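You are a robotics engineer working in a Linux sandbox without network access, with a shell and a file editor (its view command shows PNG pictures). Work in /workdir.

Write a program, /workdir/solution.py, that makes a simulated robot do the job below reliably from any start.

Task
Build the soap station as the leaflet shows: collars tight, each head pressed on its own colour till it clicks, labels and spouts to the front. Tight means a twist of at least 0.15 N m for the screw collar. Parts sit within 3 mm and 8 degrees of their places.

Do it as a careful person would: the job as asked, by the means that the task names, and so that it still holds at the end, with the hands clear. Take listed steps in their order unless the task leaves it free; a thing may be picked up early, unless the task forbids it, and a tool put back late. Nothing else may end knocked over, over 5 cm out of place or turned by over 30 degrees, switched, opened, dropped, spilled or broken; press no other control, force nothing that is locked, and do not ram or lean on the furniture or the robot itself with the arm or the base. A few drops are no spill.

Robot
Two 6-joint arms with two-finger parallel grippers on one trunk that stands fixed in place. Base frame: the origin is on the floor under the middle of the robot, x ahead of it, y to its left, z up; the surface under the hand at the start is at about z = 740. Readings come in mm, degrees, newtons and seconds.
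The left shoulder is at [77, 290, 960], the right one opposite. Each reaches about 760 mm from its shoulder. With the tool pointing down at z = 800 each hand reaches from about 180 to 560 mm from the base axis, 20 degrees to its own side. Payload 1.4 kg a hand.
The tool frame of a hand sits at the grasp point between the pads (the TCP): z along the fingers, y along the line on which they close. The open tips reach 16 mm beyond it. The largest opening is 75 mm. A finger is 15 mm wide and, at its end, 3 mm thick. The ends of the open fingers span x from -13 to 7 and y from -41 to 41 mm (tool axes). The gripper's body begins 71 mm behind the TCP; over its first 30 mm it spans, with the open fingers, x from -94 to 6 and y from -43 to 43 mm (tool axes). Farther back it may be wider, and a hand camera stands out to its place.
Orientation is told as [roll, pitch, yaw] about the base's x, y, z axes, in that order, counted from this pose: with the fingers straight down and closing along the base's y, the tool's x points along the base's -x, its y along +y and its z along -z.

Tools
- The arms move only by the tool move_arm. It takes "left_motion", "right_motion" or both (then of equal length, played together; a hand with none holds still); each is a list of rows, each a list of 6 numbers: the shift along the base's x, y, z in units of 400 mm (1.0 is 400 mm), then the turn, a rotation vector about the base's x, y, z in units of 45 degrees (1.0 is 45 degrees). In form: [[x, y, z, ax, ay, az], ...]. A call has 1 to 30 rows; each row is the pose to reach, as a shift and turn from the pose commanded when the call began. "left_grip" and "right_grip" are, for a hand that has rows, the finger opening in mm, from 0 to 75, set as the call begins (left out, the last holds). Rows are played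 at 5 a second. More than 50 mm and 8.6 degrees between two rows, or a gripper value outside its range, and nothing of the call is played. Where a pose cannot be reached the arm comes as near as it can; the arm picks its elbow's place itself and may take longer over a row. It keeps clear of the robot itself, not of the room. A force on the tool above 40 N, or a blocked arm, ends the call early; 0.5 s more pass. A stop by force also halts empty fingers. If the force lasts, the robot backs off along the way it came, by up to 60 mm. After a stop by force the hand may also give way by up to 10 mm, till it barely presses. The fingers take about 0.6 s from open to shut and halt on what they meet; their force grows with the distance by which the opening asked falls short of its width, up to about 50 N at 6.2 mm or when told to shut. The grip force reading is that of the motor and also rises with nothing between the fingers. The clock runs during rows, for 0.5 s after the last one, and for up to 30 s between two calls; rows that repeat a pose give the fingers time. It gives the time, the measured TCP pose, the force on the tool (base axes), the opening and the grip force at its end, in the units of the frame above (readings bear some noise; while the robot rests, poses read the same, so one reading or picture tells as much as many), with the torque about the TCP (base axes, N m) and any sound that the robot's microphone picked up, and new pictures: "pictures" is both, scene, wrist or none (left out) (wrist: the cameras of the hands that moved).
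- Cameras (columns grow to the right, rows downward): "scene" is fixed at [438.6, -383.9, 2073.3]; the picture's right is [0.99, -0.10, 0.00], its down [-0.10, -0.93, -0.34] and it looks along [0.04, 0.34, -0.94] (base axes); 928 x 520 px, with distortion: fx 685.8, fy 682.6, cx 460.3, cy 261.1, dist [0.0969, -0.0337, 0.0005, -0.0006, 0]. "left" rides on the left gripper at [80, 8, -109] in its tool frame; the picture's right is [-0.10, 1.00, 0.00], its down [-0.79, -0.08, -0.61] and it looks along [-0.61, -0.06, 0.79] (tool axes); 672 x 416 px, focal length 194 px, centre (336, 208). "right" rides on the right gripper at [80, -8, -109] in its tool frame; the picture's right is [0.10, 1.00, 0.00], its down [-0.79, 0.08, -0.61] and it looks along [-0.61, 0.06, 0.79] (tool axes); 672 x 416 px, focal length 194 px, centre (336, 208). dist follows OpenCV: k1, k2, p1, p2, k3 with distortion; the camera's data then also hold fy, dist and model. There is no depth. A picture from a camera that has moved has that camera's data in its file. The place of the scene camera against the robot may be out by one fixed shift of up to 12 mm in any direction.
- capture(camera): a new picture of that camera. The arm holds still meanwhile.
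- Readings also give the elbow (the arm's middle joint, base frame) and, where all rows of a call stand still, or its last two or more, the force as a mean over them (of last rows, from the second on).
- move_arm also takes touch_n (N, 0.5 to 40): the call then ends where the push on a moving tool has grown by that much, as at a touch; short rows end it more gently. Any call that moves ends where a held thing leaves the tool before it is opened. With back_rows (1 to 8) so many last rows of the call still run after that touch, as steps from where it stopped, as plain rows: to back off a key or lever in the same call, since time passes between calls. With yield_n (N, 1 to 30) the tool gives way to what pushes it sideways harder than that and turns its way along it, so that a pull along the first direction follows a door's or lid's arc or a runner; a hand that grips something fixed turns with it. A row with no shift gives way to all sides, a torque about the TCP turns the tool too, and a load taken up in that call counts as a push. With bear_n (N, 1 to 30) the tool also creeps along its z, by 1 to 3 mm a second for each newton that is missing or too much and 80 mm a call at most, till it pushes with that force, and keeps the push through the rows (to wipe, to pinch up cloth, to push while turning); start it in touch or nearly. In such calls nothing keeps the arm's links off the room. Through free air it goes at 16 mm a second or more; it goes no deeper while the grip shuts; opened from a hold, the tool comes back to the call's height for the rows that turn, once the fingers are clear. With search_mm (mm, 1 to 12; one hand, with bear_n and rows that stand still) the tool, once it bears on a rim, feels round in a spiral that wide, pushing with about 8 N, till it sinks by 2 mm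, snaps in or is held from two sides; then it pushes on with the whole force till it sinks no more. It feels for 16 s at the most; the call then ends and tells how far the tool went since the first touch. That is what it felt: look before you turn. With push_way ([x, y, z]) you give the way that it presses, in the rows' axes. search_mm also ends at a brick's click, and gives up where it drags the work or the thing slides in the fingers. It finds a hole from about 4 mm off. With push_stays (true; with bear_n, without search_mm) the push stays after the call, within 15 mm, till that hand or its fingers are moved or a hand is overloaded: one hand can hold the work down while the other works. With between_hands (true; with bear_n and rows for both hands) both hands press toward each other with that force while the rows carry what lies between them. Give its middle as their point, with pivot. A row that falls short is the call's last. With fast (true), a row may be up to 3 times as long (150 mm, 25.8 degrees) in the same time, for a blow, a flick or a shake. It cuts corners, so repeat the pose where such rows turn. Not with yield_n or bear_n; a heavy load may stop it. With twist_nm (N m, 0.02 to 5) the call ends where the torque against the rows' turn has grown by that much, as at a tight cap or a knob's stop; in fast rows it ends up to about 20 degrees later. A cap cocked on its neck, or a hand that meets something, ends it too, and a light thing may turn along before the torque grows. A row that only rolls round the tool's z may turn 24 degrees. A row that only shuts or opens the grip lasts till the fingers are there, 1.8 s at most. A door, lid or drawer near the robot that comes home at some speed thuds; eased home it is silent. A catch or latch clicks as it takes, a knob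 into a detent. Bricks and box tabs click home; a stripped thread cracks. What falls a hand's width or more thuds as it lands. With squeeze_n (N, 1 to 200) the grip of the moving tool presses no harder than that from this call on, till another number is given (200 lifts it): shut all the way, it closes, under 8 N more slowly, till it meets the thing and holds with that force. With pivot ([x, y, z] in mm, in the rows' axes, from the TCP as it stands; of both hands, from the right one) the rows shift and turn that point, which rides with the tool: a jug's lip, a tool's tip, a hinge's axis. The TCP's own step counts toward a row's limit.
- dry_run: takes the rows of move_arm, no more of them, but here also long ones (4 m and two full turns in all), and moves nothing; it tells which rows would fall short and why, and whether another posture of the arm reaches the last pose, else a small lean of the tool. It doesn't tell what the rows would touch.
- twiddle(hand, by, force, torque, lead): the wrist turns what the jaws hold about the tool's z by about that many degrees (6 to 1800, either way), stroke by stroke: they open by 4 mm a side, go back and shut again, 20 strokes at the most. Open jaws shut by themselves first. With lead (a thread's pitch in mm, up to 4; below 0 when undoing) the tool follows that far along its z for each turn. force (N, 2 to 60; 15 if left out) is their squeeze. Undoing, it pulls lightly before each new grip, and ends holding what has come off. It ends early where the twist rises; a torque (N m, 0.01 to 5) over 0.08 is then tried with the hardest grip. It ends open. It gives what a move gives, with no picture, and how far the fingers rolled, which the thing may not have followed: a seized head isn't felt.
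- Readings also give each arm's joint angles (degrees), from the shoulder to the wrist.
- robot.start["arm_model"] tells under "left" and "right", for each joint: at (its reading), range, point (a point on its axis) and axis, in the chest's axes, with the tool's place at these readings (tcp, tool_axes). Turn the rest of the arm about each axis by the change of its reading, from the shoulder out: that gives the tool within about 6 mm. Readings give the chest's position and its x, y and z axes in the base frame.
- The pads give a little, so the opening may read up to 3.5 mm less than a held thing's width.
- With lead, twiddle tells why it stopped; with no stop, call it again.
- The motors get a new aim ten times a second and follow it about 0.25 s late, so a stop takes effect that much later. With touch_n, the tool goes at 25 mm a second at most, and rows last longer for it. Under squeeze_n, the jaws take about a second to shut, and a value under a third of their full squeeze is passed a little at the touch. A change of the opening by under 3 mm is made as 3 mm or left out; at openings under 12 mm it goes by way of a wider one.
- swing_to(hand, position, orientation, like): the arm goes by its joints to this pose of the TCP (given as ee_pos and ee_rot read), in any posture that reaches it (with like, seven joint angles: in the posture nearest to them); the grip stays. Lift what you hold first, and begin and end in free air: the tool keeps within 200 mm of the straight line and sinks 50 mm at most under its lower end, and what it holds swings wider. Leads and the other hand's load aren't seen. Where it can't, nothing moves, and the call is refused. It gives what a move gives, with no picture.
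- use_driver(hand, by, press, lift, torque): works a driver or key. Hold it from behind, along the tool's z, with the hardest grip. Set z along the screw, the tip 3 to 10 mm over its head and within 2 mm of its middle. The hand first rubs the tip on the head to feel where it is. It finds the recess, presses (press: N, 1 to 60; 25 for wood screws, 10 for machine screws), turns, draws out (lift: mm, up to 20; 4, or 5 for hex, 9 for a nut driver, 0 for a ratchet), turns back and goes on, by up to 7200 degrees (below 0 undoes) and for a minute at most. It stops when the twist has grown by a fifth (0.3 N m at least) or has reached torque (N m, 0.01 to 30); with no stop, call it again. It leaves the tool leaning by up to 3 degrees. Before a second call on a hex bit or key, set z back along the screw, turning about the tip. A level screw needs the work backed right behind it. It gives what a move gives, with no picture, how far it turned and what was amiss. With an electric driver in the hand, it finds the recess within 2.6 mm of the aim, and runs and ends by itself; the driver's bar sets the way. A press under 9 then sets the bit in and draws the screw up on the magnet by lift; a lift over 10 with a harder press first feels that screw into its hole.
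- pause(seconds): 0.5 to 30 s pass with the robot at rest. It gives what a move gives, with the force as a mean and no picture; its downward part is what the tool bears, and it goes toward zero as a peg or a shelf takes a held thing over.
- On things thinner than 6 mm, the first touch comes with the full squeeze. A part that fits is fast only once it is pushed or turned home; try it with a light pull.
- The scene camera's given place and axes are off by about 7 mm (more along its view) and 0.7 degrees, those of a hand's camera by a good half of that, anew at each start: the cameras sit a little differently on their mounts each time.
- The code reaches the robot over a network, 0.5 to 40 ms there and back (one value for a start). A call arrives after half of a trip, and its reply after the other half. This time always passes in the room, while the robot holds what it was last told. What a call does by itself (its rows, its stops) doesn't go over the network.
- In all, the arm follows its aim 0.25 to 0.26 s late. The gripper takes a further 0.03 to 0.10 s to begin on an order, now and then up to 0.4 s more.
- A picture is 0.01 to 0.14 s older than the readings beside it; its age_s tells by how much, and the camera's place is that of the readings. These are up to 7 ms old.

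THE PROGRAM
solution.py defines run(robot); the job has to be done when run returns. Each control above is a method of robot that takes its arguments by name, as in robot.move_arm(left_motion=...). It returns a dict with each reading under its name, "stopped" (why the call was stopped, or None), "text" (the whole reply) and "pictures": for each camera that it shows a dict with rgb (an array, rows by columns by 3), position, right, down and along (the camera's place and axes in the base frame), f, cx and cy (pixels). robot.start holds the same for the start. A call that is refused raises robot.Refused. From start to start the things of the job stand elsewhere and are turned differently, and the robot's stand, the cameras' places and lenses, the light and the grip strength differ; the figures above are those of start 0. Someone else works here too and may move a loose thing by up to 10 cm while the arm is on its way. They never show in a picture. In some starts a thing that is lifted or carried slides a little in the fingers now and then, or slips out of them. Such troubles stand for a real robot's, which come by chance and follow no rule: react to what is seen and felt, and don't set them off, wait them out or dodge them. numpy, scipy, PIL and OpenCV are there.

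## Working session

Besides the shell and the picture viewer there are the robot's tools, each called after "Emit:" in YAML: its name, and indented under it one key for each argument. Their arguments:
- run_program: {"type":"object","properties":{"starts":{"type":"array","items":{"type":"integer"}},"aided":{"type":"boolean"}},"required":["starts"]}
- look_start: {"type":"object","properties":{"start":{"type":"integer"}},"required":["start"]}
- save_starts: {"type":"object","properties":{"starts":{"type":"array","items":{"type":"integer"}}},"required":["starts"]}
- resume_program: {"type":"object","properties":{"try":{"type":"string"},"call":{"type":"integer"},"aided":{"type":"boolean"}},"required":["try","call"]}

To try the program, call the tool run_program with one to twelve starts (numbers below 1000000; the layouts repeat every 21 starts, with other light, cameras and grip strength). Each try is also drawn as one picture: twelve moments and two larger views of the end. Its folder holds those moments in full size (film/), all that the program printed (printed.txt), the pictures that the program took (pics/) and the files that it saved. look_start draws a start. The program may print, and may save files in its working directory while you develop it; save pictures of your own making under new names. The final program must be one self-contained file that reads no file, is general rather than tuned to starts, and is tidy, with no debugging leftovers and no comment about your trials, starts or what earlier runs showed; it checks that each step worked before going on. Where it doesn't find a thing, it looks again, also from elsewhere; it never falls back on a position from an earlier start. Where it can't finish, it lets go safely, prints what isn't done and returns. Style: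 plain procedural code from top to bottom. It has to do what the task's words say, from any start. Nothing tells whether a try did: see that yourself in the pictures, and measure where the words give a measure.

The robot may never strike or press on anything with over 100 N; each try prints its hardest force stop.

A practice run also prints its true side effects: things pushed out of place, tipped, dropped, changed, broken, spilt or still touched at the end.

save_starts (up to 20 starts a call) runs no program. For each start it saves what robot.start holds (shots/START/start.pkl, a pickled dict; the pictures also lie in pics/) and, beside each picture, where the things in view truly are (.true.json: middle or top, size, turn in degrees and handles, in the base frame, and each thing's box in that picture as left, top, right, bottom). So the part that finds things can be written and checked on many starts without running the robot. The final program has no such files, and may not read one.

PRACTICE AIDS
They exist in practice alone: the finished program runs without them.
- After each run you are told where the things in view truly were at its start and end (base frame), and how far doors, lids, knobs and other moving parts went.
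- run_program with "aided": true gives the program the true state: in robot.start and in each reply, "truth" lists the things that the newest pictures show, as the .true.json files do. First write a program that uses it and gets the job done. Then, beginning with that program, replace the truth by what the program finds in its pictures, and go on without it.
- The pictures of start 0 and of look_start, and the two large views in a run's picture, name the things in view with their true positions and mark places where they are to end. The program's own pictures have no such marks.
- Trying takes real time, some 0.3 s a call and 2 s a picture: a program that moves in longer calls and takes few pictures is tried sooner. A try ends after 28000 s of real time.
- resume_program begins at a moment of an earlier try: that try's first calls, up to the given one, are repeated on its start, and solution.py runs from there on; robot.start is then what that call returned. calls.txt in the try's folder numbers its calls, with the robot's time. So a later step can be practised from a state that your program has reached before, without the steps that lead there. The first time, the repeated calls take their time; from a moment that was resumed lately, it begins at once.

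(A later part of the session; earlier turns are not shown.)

Emit:
run_program:
  starts: [42,44,45,47,49,51,56,58,59,60,61]
  aided: true

```text
start 42: the program ran to its end; ended at 52 s after 37 calls; force stops 0; side effects: none; picture: runs/022_start42/film.png
truly, at the start (base frame, mm): soap station holder middle [449.0, -71.0, 799.0], turned -24.0 degrees; locking bar middle [515.0, 106.0, 757.0], turned -63.0 degrees; soap bottle middle [257.0, 40.0, 799.0], turned 91.0 degrees; pump insert middle [710.0, 16.0, 808.0], turned -53.0 degrees; lotion bottle middle [513.0, 379.0, 799.0], turned 16.0 degrees; pump insert middle [746.0, -32.0, 808.0], turned -53.0 degrees; gel bottle middle [370.0, 293.0, 799.0], turned -35.0 degrees; pump insert middle [782.0, -80.0, 808.0], turned -53.0 degrees; screw collar middle [618.0, -55.0, 749.0], turned -68.0 degrees; pump head middle [327.0, 171.0, 749.0], turned -34.0 degrees; screw collar middle [588.0, -227.0, 749.0], turned -47.0 degrees; pump head middle [197.0, 196.0, 749.0], turned -69.0 degrees; screw collar middle [676.0, -220.0, 749.0], turned 29.0 degrees; pump head middle [181.0, 409.0, 749.0], turned 135.0 degrees; bar rest middle [515.0, 106.0, 746.0], turned -63.0 degrees
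truly, at the end (base frame, mm): soap station holder middle [449.0, -71.0, 799.0], turned -24.0 degrees; locking bar middle [515.0, 106.0, 757.0], turned -63.0 degrees; soap bottle middle [257.0, 40.0, 799.0], turned 91.0 degrees; pump insert middle [710.0, 16.0, 808.0], turned -53.0 degrees; lotion bottle middle [513.0, 379.0, 799.0], turned 16.0 degrees; pump insert middle [746.0, -32.0, 808.0], turned -53.0 degrees; gel bottle middle [370.0, 293.0, 799.0], turned -35.0 degrees; pump insert middle [782.0, -80.0, 808.0], turned -53.0 degrees; screw collar middle [618.0, -55.0, 749.0], turned -68.0 degrees; pump head middle [327.0, 171.0, 749.0], turned -34.0 degrees; screw collar middle [588.0, -227.0, 749.0], turned -47.0 degrees; pump head middle [197.0, 196.0, 749.0], turned -69.0 degrees; screw collar middle [676.0, -220.0, 749.0], turned 29.0 degrees; pump head middle [181.0, 409.0, 749.0], turned 135.0 degrees; kitchen roll middle [410.0, 834.0, 855.0], turned -45.0 degrees

start 44: the program ran to its end; ended at 52 s after 37 calls; force stops 0; side effects: none; picture: runs/022_start44/film.png
truly, at the start (base frame, mm): soap station holder middle [461.0, 8.0, 799.0], turned 93.0 degrees; locking bar middle [596.0, 44.0, 757.0], turned -101.0 degrees; soap bottle middle [611.0, 235.0, 799.0], turned 56.0 degrees; pump insert middle [625.0, -264.0, 808.0], turned -116.0 degrees; lotion bottle middle [692.0, 244.0, 799.0], turned 170.0 degrees; pump insert middle [599.0, -318.0, 808.0], turned -116.0 degrees; gel bottle middle [452.0, 460.0, 799.0], turned 162.0 degrees; pump insert middle [573.0, -372.0, 808.0], turned -116.0 degrees; screw collar middle [486.0, -169.0, 749.0], turned -99.0 degrees; pump head middle [385.0, 201.0, 749.0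], turned -134.0 degrees; screw collar middle [385.0, -306.0, 749.0], turned -86.0 degrees; pump head middle [378.0, 276.0, 749.0], turned -93.0 degrees; screw collar middle [414.0, -370.0, 749.0], turned -118.0 degrees; pump head middle [481.0, 273.0, 749.0], turned -100.0 degrees; pump holder middle [599.0, -318.0, 790.0], turned -116.0 degrees
truly, at the end (base frame, mm): soap station holder middle [461.0, 8.0, 799.0], turned 93.0 degrees; locking bar middle [596.0, 44.0, 757.0], turned -101.0 degrees; soap bottle middle [611.0, 235.0, 799.0], turned 56.0 degrees; pump insert middle [625.0, -264.0, 808.0], turned -116.0 degrees; lotion bottle middle [692.0, 244.0, 799.0], turned 170.0 degrees; pump insert middle [599.0, -318.0, 808.0], turned -116.0 degrees; gel bottle middle [452.0, 460.0, 799.0], turned 162.0 degrees; pump insert middle [573.0, -372.0, 808.0], turned -116.0 degrees; screw collar middle [486.0, -169.0, 749.0], turned -99.0 degrees; pump head middle [385.0, 201.0, 749.0], turned -134.0 degrees; screw collar middle [385.0, -306.0, 749.0], turned -86.0 degrees; pump head middle [378.0, 276.0, 749.0], turned -93.0 degrees; screw collar middle [414.0, -370.0, 749.0], turned -118.0 degrees; pump head middle [481.0, 273.0, 749.0], turned -100.0 degrees; pump holder middle [599.0, -318.0, 790.0], turned -116.0 degrees

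start 45: the program ran to its end; ended at 52 s after 37 calls; force stops 0; side effects: none; picture: runs/022_start45/film.png
truly, at the start (base frame, mm): soap station holder middle [439.0, -32.0, 799.0], turned 72.0 degrees; locking bar middle [570.0, -50.0, 757.0], turned -90.0 degrees; soap bottle middle [595.0, 186.0, 799.0], turned -100.0 degrees; pump insert middle [640.0, -260.0, 808.0], turned -102.0 degrees; lotion bottle middle [651.0, 54.0, 799.0], turned 68.0 degrees; pump insert middle [628.0, -319.0, 808.0], turned -102.0 degrees; gel bottle middle [239.0, 215.0, 799.0], turned -109.0 degrees; pump insert middle [616.0, -377.0, 808.0], turned -102.0 degrees; screw collar middle [372.0, -231.0, 749.0], turned 165.0 degrees; pump head middle [467.0, 152.0, 749.0], turned -103.0 degrees; screw collar middle [467.0, -300.0, 749.0], turned -83.0 degrees; pump head middle [512.0, 222.0, 749.0], turned -105.0 degrees; screw collar middle [361.0, -325.0, 749.0], turned -77.0 degrees; pump head middle [382.0, 312.0, 749.0], turned 141.0 degrees; bar rest middle [570.0, -50.0, 746.0], turned -90.0 degrees; pump holder middle [628.0, -319.0, 790.0], turned -102.0 degrees
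truly, at the end (base frame, mm): soap station holder middle [439.0, -32.0, 799.0], turned 72.0 degrees; locking bar middle [570.0, -50.0, 757.0], turned -90.0 degrees; soap bottle middle [595.0, 186.0, 799.0], turned -100.0 degrees; pump insert middle [640.0, -260.0, 808.0], turned -102.0 degrees; lotion bottle middle [651.0, 54.0, 799.0], turned 68.0 degrees; pump insert middle [628.0, -319.0, 808.0], turned -102.0 degrees; gel bottle middle [239.0, 215.0, 799.0], turned -109.0 degrees; pump insert middle [616.0, -377.0, 808.0], turned -102.0 degrees; screw collar middle [372.0, -231.0, 749.0], turned 165.0 degrees; pump head middle [467.0, 152.0, 749.0], turned -103.0 degrees; screw collar middle [467.0, -300.0, 749.0], turned -83.0 degrees; pump head middle [512.0, 222.0, 749.0], turned -105.0 degrees; screw collar middle [361.0, -325.0, 749.0], turned -77.0 degrees; pump head middle [382.0, 312.0, 749.0], turned 141.0 degrees; pump holder middle [628.0, -319.0, 790.0], turned -102.0 degrees

start 47: the program ran to its end; ended at 52 s after 37 calls; force stops 0; side effects: none; picture: runs/022_start47/film.png
truly, at the start (base frame, mm): soap station holder middle [499.0, 78.0, 799.0], turned -80.0 degrees; locking bar middle [627.0, 79.0, 757.0], turned -90.0 degrees; soap bottle middle [672.0, 453.0, 799.0], turned -29.0 degrees; pump insert middle [578.0, -143.0, 808.0], turned -64.0 degrees; lotion bottle middle [283.0, 185.0, 799.0], turned 85.0 degrees; pump insert middle [604.0, -197.0, 808.0], turned -64.0 degrees; gel bottle middle [700.0, 293.0, 799.0], turned 2.0 degrees; pump insert middle [631.0, -251.0, 808.0], turned -64.0 degrees; screw collar middle [385.0, -80.0, 749.0], turned 86.0 degrees; pump head middle [561.0, 286.0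, 749.0], turned 103.0 degrees; screw collar middle [482.0, -148.0, 749.0], turned -112.0 degrees; pump head middle [496.0, 341.0, 749.0], turned -97.0 degrees; screw collar middle [385.0, -211.0, 749.0], turned -98.0 degrees; pump head middle [522.0, 414.0, 749.0], turned -8.0 degrees; pump holder middle [604.0, -197.0, 790.0], turned -64.0 degrees
truly, at the end (base frame, mm): soap station holder middle [499.0, 78.0, 799.0], turned -80.0 degrees; locking bar middle [627.0, 79.0, 757.0], turned -90.0 degrees; soap bottle middle [672.0, 453.0, 799.0], turned -29.0 degrees; pump insert middle [578.0, -143.0, 808.0], turned -64.0 degrees; lotion bottle middle [283.0, 185.0, 799.0], turned 85.0 degrees; pump insert middle [604.0, -197.0, 808.0], turned -64.0 degrees; gel bottle middle [700.0, 293.0, 799.0], turned 2.0 degrees; pump insert middle [631.0, -251.0, 808.0], turned -64.0 degrees; screw collar middle [385.0, -80.0, 749.0], turned 86.0 degrees; pump head middle [561.0, 286.0, 749.0], turned 103.0 degrees; screw collar middle [482.0, -148.0, 749.0], turned -112.0 degrees; pump head middle [496.0, 341.0, 749.0], turned -97.0 degrees; screw collar middle [385.0, -211.0, 749.0], turned -98.0 degrees; pump head middle [522.0, 414.0, 749.0], turned -8.0 degrees

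start 49: the program ran to its end; ended at 51 s after 37 calls; force stops 0; side effects: none; picture: runs/022_start49/film.png
truly, at the start (base frame, mm): soap station holder middle [458.0, 59.0, 799.0], turned -81.0 degrees; locking bar middle [675.0, 44.0, 757.0], turned -83.0 degrees; soap bottle middle [759.0, 354.0, 799.0], turned -152.0 degrees; pump insert middle [664.0, -204.0, 808.0], turned -76.0 degrees; lotion bottle middle [664.0, 246.0, 799.0], turned 89.0 degrees; pump insert middle [678.0, -262.0, 808.0], turned -76.0 degrees; gel bottle middle [464.0, 462.0, 799.0], turned -90.0 degrees; pump insert middle [693.0, -320.0, 808.0], turned -76.0 degrees; screw collar middle [571.0, -134.0, 749.0], turned 141.0 degrees; pump head middle [526.0, 243.0, 749.0], turned -120.0 degrees; screw collar middle [549.0, -193.0, 749.0], turned -88.0 degrees; pump head middle [406.0, 356.0, 749.0], turned -133.0 degrees; screw collar middle [434.0, -307.0, 749.0], turned -143.0 degrees; pump head middle [537.0, 348.0, 749.0], turned -110.0 degrees
truly, at the end (base frame, mm): soap station holder middle [458.0, 59.0, 799.0], turned -81.0 degrees; locking bar middle [675.0, 44.0, 757.0], turned -83.0 degrees; soap bottle middle [759.0, 354.0, 799.0], turned -152.0 degrees; pump insert middle [664.0, -204.0, 808.0], turned -76.0 degrees; lotion bottle middle [664.0, 246.0, 799.0], turned 89.0 degrees; pump insert middle [678.0, -262.0, 808.0], turned -76.0 degrees; gel bottle middle [464.0, 462.0, 799.0], turned -90.0 degrees; pump insert middle [693.0, -320.0, 808.0], turned -76.0 degrees; screw collar middle [571.0, -134.0, 749.0], turned 141.0 degrees; pump head middle [526.0, 243.0, 749.0], turned -120.0 degrees; screw collar middle [549.0, -193.0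, 749.0], turned -88.0 degrees; pump head middle [406.0, 356.0, 749.0], turned -133.0 degrees; screw collar middle [434.0, -307.0, 749.0], turned -143.0 degrees; pump head middle [537.0, 348.0, 749.0], turned -110.0 degrees

start 51: the program ran to its end; ended at 52 s after 37 calls; force stops 0; side effects: none; picture: runs/022_start51/film.png
truly, at the start (base frame, mm): soap station holder middle [365.0, -143.0, 799.0], turned -75.0 degrees; locking bar middle [555.0, -154.0, 757.0], turned -100.0 degrees; soap bottle middle [539.0, 51.0, 799.0], turned 21.0 degrees; pump insert middle [630.0, -354.0, 808.0], turned -125.0 degrees; lotion bottle middle [533.0, 322.0, 799.0], turned 71.0 degrees; pump insert middle [596.0, -403.0, 808.0], turned -125.0 degrees; gel bottle middle [540.0, 159.0, 799.0], turned -30.0 degrees; pump insert middle [561.0, -452.0, 808.0], turned -125.0 degrees; screw collar middle [306.0, -364.0, 749.0], turned -164.0 degrees; pump head middle [448.0, 61.0, 749.0], turned -117.0 degrees; screw collar middle [447.0, -345.0, 749.0], turned -65.0 degrees; pump head middle [416.0, 159.0, 749.0], turned -83.0 degrees; screw collar middle [363.0, -385.0, 749.0], turned -82.0 degrees; pump head middle [437.0, 294.0, 749.0], turned 154.0 degrees; bar rest middle [555.0, -154.0, 746.0], turned -100.0 degrees; pump holder middle [596.0, -403.0, 790.0], turned -125.0 degrees
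truly, at the end (base frame, mm): soap station holder middle [365.0, -143.0, 799.0], turned -75.0 degrees; locking bar middle [555.0, -154.0, 757.0], turned -100.0 degrees; soap bottle middle [539.0, 51.0, 799.0], turned 21.0 degrees; pump insert middle [630.0, -354.0, 808.0], turned -125.0 degrees; lotion bottle middle [533.0, 322.0, 799.0], turned 71.0 degrees; pump insert middle [596.0, -403.0, 808.0], turned -125.0 degrees; gel bottle middle [540.0, 159.0, 799.0], turned -30.0 degrees; pump insert middle [561.0, -452.0, 808.0], turned -125.0 degrees; screw collar middle [306.0, -364.0, 749.0], turned -164.0 degrees; pump head middle [448.0, 61.0, 749.0], turned -117.0 degrees; screw collar middle [447.0, -345.0, 749.0], turned -65.0 degrees; pump head middle [416.0, 159.0, 749.0], turned -83.0 degrees; screw collar middle [363.0, -385.0, 749.0], turned -82.0 degrees; pump head middle [437.0, 294.0, 749.0], turned 154.0 degrees; pump holder middle [596.0, -403.0, 790.0], turned -125.0 degrees

start 56: the program ran to its end; ended at 54 s after 37 calls; force stops 0; side effects: none; picture: runs/022_start56/film.png
truly, at the start (base frame, mm): soap station holder middle [434.0, 115.0, 799.0], turned 90.0 degrees; locking bar middle [627.0, 158.0, 757.0], turned -100.0 degrees; soap bottle middle [365.0, 313.0, 799.0], turned 132.0 degrees; pump insert middle [682.0, -120.0, 808.0], turned -114.0 degrees; lotion bottle middle [621.0, 523.0, 799.0], turned 134.0 degrees; pump insert middle [657.0, -175.0, 808.0], turned -114.0 degrees; gel bottle middle [566.0, 374.0, 799.0], turned 99.0 degrees; pump insert middle [633.0, -230.0, 808.0], turned -114.0 degrees; screw collar middle [462.0, -72.0, 749.0], turned -125.0 degrees; pump head middle [451.0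, 310.0, 749.0], turned -106.0 degrees; screw collar middle [359.0, -60.0, 749.0], turned -88.0 degrees; pump head middle [479.0, 390.0, 749.0], turned -84.0 degrees; screw collar middle [345.0, -148.0, 749.0], turned -73.0 degrees; pump head middle [447.0, 497.0, 749.0], turned -26.0 degrees; pump holder middle [657.0, -175.0, 790.0], turned -114.0 degrees
truly, at the end (base frame, mm): soap station holder middle [434.0, 115.0, 799.0], turned 90.0 degrees; locking bar middle [627.0, 158.0, 757.0], turned -100.0 degrees; soap bottle middle [365.0, 313.0, 799.0], turned 132.0 degrees; pump insert middle [682.0, -120.0, 808.0], turned -114.0 degrees; lotion bottle middle [621.0, 523.0, 799.0], turned 134.0 degrees; pump insert middle [657.0, -175.0, 808.0], turned -114.0 degrees; gel bottle middle [566.0, 374.0, 799.0], turned 99.0 degrees; pump insert middle [633.0, -230.0, 808.0], turned -114.0 degrees; screw collar middle [462.0, -72.0, 749.0], turned -125.0 degrees; pump head middle [451.0, 310.0, 749.0], turned -106.0 degrees; screw collar middle [359.0, -60.0, 749.0], turned -88.0 degrees; pump head middle [479.0, 390.0, 749.0], turned -84.0 degrees; screw collar middle [345.0, -148.0, 749.0], turned -73.0 degrees; pump head middle [447.0, 497.0, 749.0], turned -26.0 degrees

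start 58: the program ran to its end; ended at 52 s after 37 calls; force stops 0; side effects: none; picture: runs/022_start58/film.png
truly, at the start (base frame, mm): soap station holder middle [418.0, -198.0, 799.0], turned -86.0 degrees; locking bar middle [543.0, -184.0, 757.0], turned -76.0 degrees; soap bottle middle [671.0, 87.0, 799.0], turned -94.0 degrees; pump insert middle [581.0, -403.0, 808.0], turned -87.0 degrees; lotion bottle middle [253.0, -160.0, 799.0], turned -116.0 degrees; pump insert middle [584.0, -463.0, 808.0], turned -87.0 degrees; gel bottle middle [542.0, 98.0, 799.0], turned 19.0 degrees; pump insert middle [588.0, -523.0, 808.0], turned -87.0 degrees; screw collar middle [455.0, -415.0, 749.0], turned -109.0 degrees; pump head middle [314.0, -35.0, 749.0], turned 58.0 degrees; screw collar middle [360.0, -387.0, 749.0], turned -140.0 degrees; pump head middle [464.0, 22.0, 749.0], turned -115.0 degrees; screw collar middle [273.0, -547.0, 749.0], turned 133.0 degrees; pump head middle [307.0, 197.0, 749.0], turned -33.0 degrees; bar rest middle [543.0, -184.0, 746.0], turned -76.0 degrees; pump holder middle [584.0, -463.0, 790.0], turned -87.0 degrees
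truly, at the end (base frame, mm): soap station holder middle [418.0, -198.0, 799.0], turned -86.0 degrees; locking bar middle [543.0, -184.0, 757.0], turned -76.0 degrees; soap bottle middle [671.0, 87.0, 799.0], turned -94.0 degrees; pump insert middle [581.0, -403.0, 808.0], turned -87.0 degrees; lotion bottle middle [253.0, -160.0, 799.0], turned -116.0 degrees; pump insert middle [584.0, -463.0, 808.0], turned -87.0 degrees; gel bottle middle [542.0, 98.0, 799.0], turned 19.0 degrees; pump insert middle [588.0, -523.0, 808.0], turned -87.0 degrees; screw collar middle [455.0, -415.0, 749.0], turned -109.0 degrees; pump head middle [314.0, -35.0, 749.0], turned 58.0 degrees; screw collar middle [360.0, -387.0, 749.0], turned -140.0 degrees; pump head middle [464.0, 22.0, 749.0], turned -115.0 degrees; screw collar middle [273.0, -547.0, 749.0], turned 133.0 degrees; pump head middle [307.0, 197.0, 749.0], turned -33.0 degrees; pump holder middle [584.0, -463.0, 790.0], turned -87.0 degrees; bar rest middle [543.0, -184.0, 746.0], turned -76.0 degrees

start 59: the program ran to its end; ended at 52 s after 37 calls; force stops 0; side effects: none; picture: runs/022_start59/film.png
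truly, at the start (base frame, mm): soap station holder middle [470.0, 94.0, 799.0], turned -90.0 degrees; locking bar middle [598.0, 43.0, 757.0], turned -88.0 degrees; soap bottle middle [344.0, 322.0, 799.0], turned -101.0 degrees; pump insert middle [623.0, -150.0, 808.0], turned -100.0 degrees; lotion bottle middle [651.0, 533.0, 799.0], turned 87.0 degrees; pump insert middle [613.0, -209.0, 808.0], turned -100.0 degrees; gel bottle middle [607.0, 286.0, 799.0], turned 11.0 degrees; pump insert middle [602.0, -268.0, 808.0], turned -100.0 degrees; screw collar middle [376.0, 2.0, 749.0], turned -140.0 degrees; pump head middle [460.0, 305.0, 749.0], turned 69.0 degrees; screw collar middle [441.0, -160.0, 749.0], turned -125.0 degrees; pump head middle [497.0, 403.0, 749.0], turned -118.0 degrees; screw collar middle [483.0, -263.0, 749.0], turned -128.0 degrees; pump head middle [449.0, 514.0, 749.0], turned -17.0 degrees; pump holder middle [613.0, -209.0, 790.0], turned -100.0 degrees; bar rest middle [598.0, 43.0, 746.0], turned -88.0 degrees
truly, at the end (base frame, mm): soap station holder middle [470.0, 94.0, 799.0], turned -90.0 degrees; locking bar middle [598.0, 43.0, 757.0], turned -88.0 degrees; soap bottle middle [344.0, 322.0, 799.0], turned -101.0 degrees; pump insert middle [623.0, -150.0, 808.0], turned -100.0 degrees; lotion bottle middle [651.0, 533.0, 799.0], turned 87.0 degrees; pump insert middle [613.0, -209.0, 808.0], turned -100.0 degrees; gel bottle middle [607.0, 286.0, 799.0], turned 11.0 degrees; pump insert middle [602.0, -268.0, 808.0], turned -100.0 degrees; screw collar middle [376.0, 2.0, 749.0], turned -140.0 degrees; pump head middle [460.0, 305.0, 749.0], turned 69.0 degrees; screw collar middle [441.0, -160.0, 749.0], turned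 -125.0 degrees; pump head middle [497.0, 403.0, 749.0], turned -118.0 degrees; screw collar middle [483.0, -263.0, 749.0], turned -128.0 degrees; pump head middle [449.0, 514.0, 749.0], turned -17.0 degrees; pump holder middle [613.0, -209.0, 790.0], turned -100.0 degrees

start 60: the program ran to its end; ended at 53 s after 37 calls; force stops 0; side effects: none; picture: runs/022_start60/film.png
truly, at the start (base frame, mm): soap station holder middle [490.0, 103.0, 799.0], turned -45.0 degrees; locking bar middle [609.0, 154.0, 757.0], turned -47.0 degrees; soap bottle middle [273.0, 101.0, 799.0], turned -49.0 degrees; pump insert middle [727.0, -2.0, 808.0], turned -71.0 degrees; lotion bottle middle [469.0, 359.0, 799.0], turned -39.0 degrees; pump insert middle [746.0, -58.0, 808.0], turned -71.0 degrees; gel bottle middle [415.0, 17.0, 799.0], turned -24.0 degrees; pump insert middle [766.0, -115.0, 808.0], turned -71.0 degrees; screw collar middle [512.0, -136.0, 749.0], turned -30.0 degrees; pump head middle [354.0, 223.0, 749.0], turned -83.0 degrees; screw collar middle [571.0, -204.0, 749.0], turned -17.0 degrees; pump head middle [274.0, 239.0, 749.0], turned -75.0 degrees; screw collar middle [651.0, -229.0, 749.0], turned -27.0 degrees; pump head middle [225.0, 288.0, 749.0], turned 167.0 degrees; bar rest middle [609.0, 154.0, 746.0], turned -47.0 degrees
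truly, at the end (base frame, mm): soap station holder middle [490.0, 103.0, 799.0], turned -45.0 degrees; locking bar middle [609.0, 154.0, 757.0], turned -47.0 degrees; soap bottle middle [273.0, 101.0, 799.0], turned -49.0 degrees; pump insert middle [727.0, -2.0, 808.0], turned -71.0 degrees; lotion bottle middle [469.0, 359.0, 799.0], turned -39.0 degrees; pump insert middle [746.0, -58.0, 808.0], turned -71.0 degrees; gel bottle middle [415.0, 17.0, 799.0], turned -24.0 degrees; pump insert middle [766.0, -115.0, 808.0], turned -71.0 degrees; screw collar middle [512.0, -136.0, 749.0], turned -30.0 degrees; pump head middle [354.0, 223.0, 749.0], turned -83.0 degrees; screw collar middle [571.0, -204.0, 749.0], turned -17.0 degrees; pump head middle [274.0, 239.0, 749.0], turned -75.0 degrees; screw collar middle [651.0, -229.0, 749.0], turned -27.0 degrees; pump head middle [225.0, 288.0, 749.0], turned 167.0 degrees; kitchen roll middle [410.0, 834.0, 855.0], turned -45.0 degrees

start 61: the program ran to its end; ended at 52 s after 37 calls; force stops 0; side effects: none; picture: runs/022_start61/film.png
truly, at the start (base frame, mm): soap station holder middle [351.0, 23.0, 799.0], turned -36.0 degrees; locking bar middle [575.0, 154.0, 757.0], turned -20.0 degrees; soap bottle middle [355.0, 371.0, 799.0], turned -50.0 degrees; pump insert middle [756.0, 52.0, 808.0], turned -78.0 degrees; lotion bottle middle [424.0, 310.0, 799.0], turned 72.0 degrees; pump insert middle [768.0, -7.0, 808.0], turned -78.0 degrees; gel bottle middle [448.0, 403.0, 799.0], turned 130.0 degrees; pump insert middle [781.0, -65.0, 808.0], turned -78.0 degrees; screw collar middle [587.0, -53.0, 749.0], turned 1.0 degrees; pump head middle [345.0, 196.0, 749.0],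 turned -63.0 degrees; screw collar middle [564.0, -167.0, 749.0], turned -51.0 degrees; pump head middle [311.0, 280.0, 749.0], turned 87.0 degrees; screw collar middle [609.0, -264.0, 749.0], turned 114.0 degrees; pump head middle [245.0, 445.0, 749.0], turned -30.0 degrees; bar rest middle [575.0, 154.0, 746.0], turned -20.0 degrees
truly, at the end (base frame, mm): soap station holder middle [351.0, 23.0, 799.0], turned -36.0 degrees; locking bar middle [575.0, 154.0, 757.0], turned -20.0 degrees; soap bottle middle [355.0, 371.0, 799.0], turned -50.0 degrees; pump insert middle [756.0, 52.0, 808.0], turned -78.0 degrees; lotion bottle middle [424.0, 310.0, 799.0], turned 72.0 degrees; pump insert middle [768.0, -7.0, 808.0], turned -78.0 degrees; gel bottle middle [448.0, 403.0, 799.0], turned 130.0 degrees; pump insert middle [781.0, -65.0, 808.0], turned -78.0 degrees; screw collar middle [587.0, -53.0, 749.0], turned 1.0 degrees; pump head middle [345.0, 196.0, 749.0], turned -63.0 degrees; screw collar middle [564.0, -167.0, 749.0], turned -51.0 degrees; pump head middle [311.0, 280.0, 749.0], turned 87.0 degrees; screw collar middle [609.0, -264.0, 749.0], turned 114.0 degrees; pump head middle [245.0, 445.0, 749.0], turned -30.0 degrees; kitchen roll middle [410.0, 834.0, 855.0], turned -45.0 degrees
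```

```bash
cd /workdir && ls -la && wc -l src/*.py dev/*.py
```

```text
total 100
drwxr-xr-x  9 agent agent  4096 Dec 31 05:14 .
drwxr-xr-x 22 root  root   4096 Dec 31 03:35 ..
-rw-r--r--  1 agent agent   243 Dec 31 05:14 build.py
drwxr-xr-x  3 agent agent  4096 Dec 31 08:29 dev
drwxr-xr-x  2 agent agent  4096 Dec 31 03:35 pics
drwxr-xr-x 32 agent agent  4096 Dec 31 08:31 runs
drwxr-xr-x 42 agent agent  4096 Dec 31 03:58 shots
-rw-r--r--  1 agent agent 49962 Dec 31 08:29 solution.py
drwxr-xr-x  2 agent agent  4096 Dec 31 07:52 src
drwxr-xr-x  3 agent agent  4096 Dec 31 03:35 start0
drwxr-xr-x  2 agent agent  4096 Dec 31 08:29 tmp
   183 src/10_poses.py
   156 src/20_shapes.py
   263 src/30_fit.py
   235 src/50_motion.py
    92 src/60_plan.py
    40 src/70_job.py
    37 dev/aid.py
    27 dev/bundle.py
    13 dev/cal0.py
   979 dev/core.py
    25 dev/e1.py
     9 dev/e2.py
    24 dev/ex.py
    21 dev/geo0.py
    46 dev/kin.py
    27 dev/log.py
    22 dev/m.py
    13 dev/off.py
   142 dev/vis.py
    21 dev/z.py
  2375 total
```

```bash
cd /workdir && cat src/10_poses.py src/20_shapes.py
```

```text
"""Build the soap station: bottles, locking bar, pump inserts, collars, pump heads.

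Lengths are in mm and angles in degrees; a pose is a 4x4 matrix. Things are found by laying
models of their shapes on the hand cameras' pictures. The holder also serves as the gauge by
which the arms' readings are corrected.
"""
import itertools
import math

import cv2
import numpy as np
from scipy import ndimage
from scipy.linalg import block_diag
from scipy.optimize import least_squares
from scipy.spatial import ConvexHull
from scipy.spatial.transform import Rotation

TABLE = 740.0
SIDE = {'left': 1.0, 'right': -1.0}
COLOURS = ('purple', 'orange', 'teal')

JOB = {}      # the robot and its latest reply
ARMS = {}     # for each hand: its errors, its camera's mount, its command, what it holds
THINGS = {}   # for each thing that has been found: its kind, shape and pose


class Trouble(Exception):
    """A step did not work."""


# ---------------------------------------------------------------- poses

DOWN = np.diag([-1.0, 1.0, -1.0, 1.0])


def shift(x=0.0, y=0.0, z=0.0):
    T = np.eye(4)
    T[:3, 3] = x, y, z
    return T


def turn(axis, angle):
    i, j = {'x': (1, 2), 'y': (2, 0), 'z': (0, 1)}[axis]
    c, s = math.cos(math.radians(angle)), math.sin(math.radians(angle))
    T = np.eye(4)
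    T[i, i], T[i, j], T[j, i], T[j, j] = c, -s, s, c
    return T


def inverse(T):
    back = np.eye(4)
    back[:3, :3] = T[:3, :3].T
    back[:3, 3] = -T[:3, :3].T @ T[:3, 3]
    return back


def twist(six):
    """The pose for a rotation vector and a shift."""
    T = shift(*six[3:])
    T[:3, :3] = cv2.Rodrigues(np.radians(np.array(six[:3], float)))[0]
    return T


def untwist(T):
    return np.r_[Rotation.from_matrix(T[:3, :3]).as_rotvec(degrees=True), T[:3, 3]]


def moved(T, points):
    return np.asarray(points, float) @ T[:3, :3].T + T[:3, 3]


def wrapped(angle, period=360.0):
    return (angle + period / 2) % period - period / 2


def heading(T):
    return math.degrees(math.atan2(T[1, 0], T[0, 0]))


def slant(T):
    """How far a pose's z is from upright."""
    return math.degrees(math.acos(np.clip(T[2, 2], -1, 1)))


def upright(T, z):
    return shift(T[0, 3], T[1, 3], z) @ turn('z', heading(T))


def raised(T, by):
    return shift(z=by) @ T


def apart(A, B):
    return float(np.linalg.norm(A[:3, 3] - B[:3, 3]))


def aim(point, yaw, lean=0.0, tilt=0.0):
    """A tool pose. Lean tips the fingers away from the camera, tilt along their closing line."""
    return shift(*point) @ turn('z', yaw) @ turn('y', -lean) @ turn('x', tilt) @ DOWN


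def spread(sigmas, frame=np.eye(4)):
    """The covariance of a small twist, given its deviations in a frame with this pose."""
    R, (x, y, z) = frame[:3, :3], frame[:3, 3]
    lever = np.radians(np.array([[0, -z, y], [z, 0, -x], [-y, x, 0]]))
    carry = np.block([[R, np.zeros((3, 3))], [lever @ R, R]])
    return carry @ np.diag(np.square(sigmas)) @ carry.T


# ---------------------------------------------------------------- the arms' geometry

JOINTS_LOW = np.array([-148, -88, 14, -88, 2, -118.0])
JOINTS_HIGH = np.array([173, 118, 175, 88, 178, 118.0])
UPPER_ARM, FOREARM = 264.0, math.hypot(245, 60)


def shoulder(hand):
    return shift(60, 300 * SIDE[hand], 960)


def forward(hand, q):
    """The tool's pose, from the shoulder, for six joint angles."""
    s = SIDE[hand]
    return (turn('z', -s * q[0]) @ shift(20) @ turn('y', q[1]) @ shift(z=UPPER_ARM) @ turn('y', q[2] - 90)
            @ shift(245, 0, 60) @ turn('y', q[3]) @ shift(74) @ turn('z', s * (q[4] - 90))
            @ turn('x', -s * q[5]) @ shift(166.3, 0, -44) @ turn('y', 90))


def backward(hand, T):
    """The joint angles for a tool pose given from the shoulder, and the reach left over."""
    s = SIDE[hand]
    wrist = T[:3, 3] - T[:3, :3] @ (44, 0, 166.3)
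    azimuth = math.degrees(math.atan2(wrist[1], wrist[0]))
    local = turn('z', -azimuth) @ T
    yaw = math.degrees(math.asin(max(-1.0, min(1.0, local[1, 2]))))
    pitch = math.atan2(-local[2, 2], local[0, 2])
    out = math.hypot(wrist[0], wrist[1]) - 20 - 74 * math.cos(pitch)
    up = wrist[2] + 74 * math.sin(pitch)
    span = math.hypot(out, up)
    bend = math.acos(max(-1.0, min(1.0, (span ** 2 - UPPER_ARM ** 2 - FOREARM ** 2) / (2 * UPPER_ARM * FOREARM))))
    lift = math.atan2(out, up) - math.atan2(FOREARM * math.sin(bend), UPPER_ARM + FOREARM * math.cos(bend))
    lift, elbow, pitch = map(math.degrees, (lift, bend + math.atan2(60, 245), pitch))
    rest = turn('z', -yaw) @ turn('y', -pitch) @ local
    roll = math.degrees(math.atan2(rest[2, 1], rest[1, 1]))
    q = np.array([-s * azimuth, lift, elbow, pitch - lift - elbow + 90, 90 + s * yaw, -s * roll])
    return q, UPPER_ARM + FOREARM - span


def true_pose(hand, q, errors):
    """Where the tool truly is. The errors are those of the joints, the shoulder and the tool."""
    return shoulder(hand) @ twist(errors[6:12]) @ forward(hand, q + errors[:6]) @ twist(errors[12:])


def set_errors(hand, errors):
    ARMS[hand].update(errors=errors, from_room=inverse(shoulder(hand) @ twist(errors[6:12])),
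                      from_tool=inverse(twist(errors[12:])))


def joints_for(hand, T):
    """The joint readings at which the tool truly has this pose, and the reach left over."""
    arm = ARMS[hand]
    q, spare = backward(hand, arm['from_room'] @ T @ arm['from_tool'])
    return q - arm['errors'][:6], spare


def leeway(hand, T):
    """How well a pose is within the arm's range: the least margin, in mm or degrees."""
    q, spare = joints_for(hand, T)
    return min(spare, (q - JOINTS_LOW).min(), (JOINTS_HIGH - q).min())


def read_pose(hand):
    reply = JOB['reply']
    roll, pitch, yaw = reply[hand + '_ee_rot']
    return aim(reply[hand + '_ee_pos'], yaw, -pitch, roll)


def read_joints(hand):
    return backward(hand, inverse(shoulder(hand)) @ read_pose(hand))[0]


def tool(hand):
    return true_pose(hand, read_joints(hand), ARMS[hand]['errors'])
# ---------------------------------------------------------------- shapes

FLOOR = 12.0          # the holder's floor above the table
PITCH = 75.0          # from one pocket to the next
NECK_TOP = 118.0      # above a bottle's foot
BAR_HOLE = 14.5
BAR_SEAT = 102.0      # the posts' shoulders above the table


def solid(corners, paint, step=3.0, holes=()):
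    """A convex solid with points along its edges and the normals of the faces that meet there.

    Holes, as (x, radius), go right through it along z.
    """
    corners = np.array(corners, float)
    hull = ConvexHull(corners)
    samples = []
    for face, (triangle, neighbours) in enumerate(zip(hull.simplices, hull.neighbors)):
        for k, other in enumerate(neighbours):
            first, second = hull.equations[face, :3], hull.equations[other, :3]
            if other > face and first @ second < 0.9999:
                a, b = corners[np.delete(triangle, k)]
                length = np.linalg.norm(b - a)
                count = max(1, round(length / step))
                samples += [np.r_[a + (b - a) * (i + 0.5) / count, (b - a) / length, first, second, length / count]
                            for i in range(count)]
    for (x, radius), (z, up) in itertools.product(holes, ((corners[:, 2].min(), -1), (corners[:, 2].max(), 1))):
        count = round(radius * 5)
        for c, s in ((math.cos(a), math.sin(a)) for a in np.arange(count) * 2 * math.pi / count):
            samples.append(np.r_[x + radius * c, radius * s, z, -s, c, 0, 0, 0, up, -c, -s, 0, 2 * math.pi / 5])
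    samples = np.array(samples)
    middle = (corners.min(0) + corners.max(0)) / 2
    return dict(paint=paint, holes=holes, corners=corners[hull.vertices], planes=np.unique(hull.equations.round(6), axis=0),
                middle=middle, radius=np.linalg.norm(corners - middle, axis=1).max(), points=samples[:, :3],
                tangents=samples[:, 3:6], first=samples[:, 6:9], second=samples[:, 9:12], lengths=samples[:, 12])


def box(xs, ys, zs, paint):
    return solid(list(itertools.product(xs, ys, zs)), paint)


def lathe(profile, paint, x=0.0, y=0.0, sides=20):
    """A round solid from (radius, height) pairs."""
    widen = 2 / (1 + math.cos(math.pi / sides))
    return solid([(x + widen * r * math.cos(a), y + widen * r * math.sin(a), z) for r, z in profile
                  for a in np.arange(sides) * 2 * math.pi / sides], paint, 2.0)


def disc(radius, z, paint, x=0.0):
    return lathe([(radius, z), (radius, z + 0.1)], paint, x)


def holder_shape():
    """The front, with the name plates, is towards -y."""
    shape = [box((-136.5, 136.5), (-42.8, 42.8), (FLOOR - 0.3, FLOOR), 'steel')]
    wall = [(25.2, FLOOR), (29.5, FLOOR), (29.5, FLOOR + 24.1), (25.2, FLOOR + 21.6)]
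    for x, colour in zip((-PITCH, 0, PITCH), COLOURS):
        for yaw in (0, 90, 180, 270):
            shape.append(solid(moved(shift(x) @ turn('z', yaw), [(u, s * u, z) for u, z in wall for s in (-1, 1)]),
                               'black'))
        shape.append(box((x - 23.3, x + 23.3), (-29.8, -29.5), (FLOOR + 1.5, FLOOR + 18), colour))
    for x in (-122, 122):
        shape.append(lathe([(7, FLOOR), (7, BAR_SEAT)], 'post', x))
        shape.append(lathe([(4, BAR_SEAT), (4, 116.3), (2, 118.3)], 'post', x))
    return shape


def bottle_shape(colour):
    """The label is towards -y."""
    corner = [(21 + 3 * math.cos(a) - inset, 21 + 3 * math.sin(a) - inset, z) for a in np.radians([0, 45, 90])
              for z, inset in ((0, 1.5), (2, 0), (87.5, 0), (89.5, 1.5))]
    return [solid(np.vstack([moved(turn('z', yaw), corner) for yaw in (0, 90, 180, 270)]), colour),
            lathe([(12, 89.5), (12, NECK_TOP + 0.3)], colour), disc(8.2, NECK_TOP + 0.3, 'hole'),
            box((-19.5, 19.5), (-24.2, -24), (33, 77), 'label')]


def insert_shape():
    """Heights count from the underside of the flange."""
    return [lathe([(12.1, 0), (12.1, 2)], 'white'), lathe([(6.5, 2), (6.5, 18.7)], 'white'),
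            lathe([(3.4, 18.7), (3.4, 32)], 'white'), lathe([(7.2, -28), (7.2, 0)], 'white'),
            lathe([(2.8, -95), (2.8, -28)], 'white')]


def collar_shape():
    return [lathe([(16.5, 0), (16.5, 17), (15.7, 18)], 'chrome'), disc(15.7, 18, 'mirror'), disc(7.3, 18.1, 'bore')]


def head_shape(colour):
    """The spout is towards -y."""
    return [lathe([(11.4, 0), (11.4, 10)], colour), lathe([(13.5, 10), (13.5, 16.7), (12.5, 17.7)], colour),
            box((-4, 4), (-40, 0), (12.3, 16.8), colour)]


def bar_shape():
    return [solid(list(itertools.product((-135, 135), (-21, 21), (0, 10.9))), 'black',
                  holes=[(x, BAR_HOLE) for x in (-PITCH, 0, PITCH)])]


def block_shape():
    return [box((-90, 90), (-27.5, 27.5), (0, 100), 'wood')]


# The room that each kind takes up, as upright prisms with rounded corners:
# x, y, half length, half width, corner radius, bottom, top.
BULK = dict(
    holder=[(0, 0, 137, 43, 0, 0, FLOOR), (0, 0, 105, 30, 0, 0, 37),
            (-122, 0, 7, 7, 7, 0, BAR_SEAT), (122, 0, 7, 7, 7, 0, BAR_SEAT),
            (-122, 0, 4, 4, 4, 0, 119), (122, 0, 4, 4, 4, 0, 119)],
    bottle=[(0, 0, 24, 24, 3, 0, 89.5), (0, 0, 12, 12, 12, 0, NECK_TOP)],
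    bar=[(0, 0, 135, 21, 0, 0, 11)],
    block=[(0, 0, 90, 27.5, 0, 0, 100)],
    insert=[(0, 0, 12, 12, 12, 0, 2), (0, 0, 6.5, 6.5, 6.5, -95, 18.5), (0, 0, 3.5, 3.5, 3.5, 0, 31.5)],
    collar=[(0, 0, 16.5, 16.5, 16.5, 0, 18)],
    head=[(0, 0, 13.5, 13.5, 13.5, 0, 18), (0, -20, 4, 20, 0, 12, 17)])

# A finger from its tip back, as (z, least x, thickness); its flat side is at x = 7.5.
FINGER = ((17, -7, 2.5), (-13, -28, 6.5), (-54, -88, 24), (-71, -92, 24))

# The fingers' outlines as the left hand's camera sees them, in the tool's axes with the jaws shut.
FINGER_OUTLINES = {
    -1: [(-27.2, -23.7, -61.7), (7.3, -23.9, -61.6), (7.6, -23.5, -54), (7.6, -6.4, -13.4), (7.3, -2.1, 11.6),
         (5.5, -1.4, 18.5), (-6.7, -0.3, 15.2), (-50.7, -2.7, -34.6)],
    1: [(-42, 1, -25.2), (-7.1, -0.7, 14.6), (3.6, 0.1, 18), (6.7, 1.4, 14.3), (7.4, 6, -13.5),
        (7.1, 21.6, -50.1), (4.6, 23.5, -68.5), (-37.3, 24.8, -67.5)]}


def finger_shape(side, grown=0.0):
    return [solid([(x, side * y, z + grown) for z, back, thick in pair for x in (back - grown, 7.5 + grown)
                   for y in (-grown, thick + grown)], 'hand') for pair in zip(FINGER, FINGER[1:])]


def skin(shape, step):
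    """Points all over the solids of a shape, about a step apart."""
    points = []
    for piece in shape:
        for a, b, c in piece['corners'][ConvexHull(piece['corners']).simplices]:
            n = int(max(np.linalg.norm(b - a), np.linalg.norm(c - a), np.linalg.norm(c - b)) / step * 2) + 1
            points += [a + (b - a) * i / n + (c - a) * j / n for i in range(n + 1) for j in range(n + 1 - i)]
    points = np.vstack([piece['corners'] for piece in shape] + [points])
    return points[np.unique(np.round(points / step), axis=0, return_index=True)[1]]


PALM = [box((-94, 8), (-45, 45), (-101, -66), 'hand'), lathe([(31, -240), (31, -101)], 'hand', -44, 0, 10)]
FINGER_MASKS = {side: finger_shape(side, 1.2) for side in (-1, 1)}
FINGER_SKINS = {side: np.vstack([skin(finger_shape(side)[:1], 4), skin(finger_shape(side)[1:], 9)]) for side in (-1, 1)}
PALM_SKINS = {hand: skin(PALM + [box((-15, 75), (3 * s, 13 * s), (-131, -117), 'hand'),
                                 box((73, 100), (-5 * s, 21 * s), (-131, -103), 'hand')], 13)
              for hand, s in SIDE.items()}


def add_thing(name, kind, pose, colour=None):
    shapes = dict(holder=holder_shape, bottle=bottle_shape, bar=bar_shape, block=block_shape,
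                  insert=insert_shape, collar=collar_shape, head=head_shape)
    shape = shapes[kind](colour) if colour else shapes[kind]()
    THINGS[name] = dict(name=name, kind=kind, colour=colour, shape=shape, pose=pose, hand=None, seat=None)
    return THINGS[name]
```

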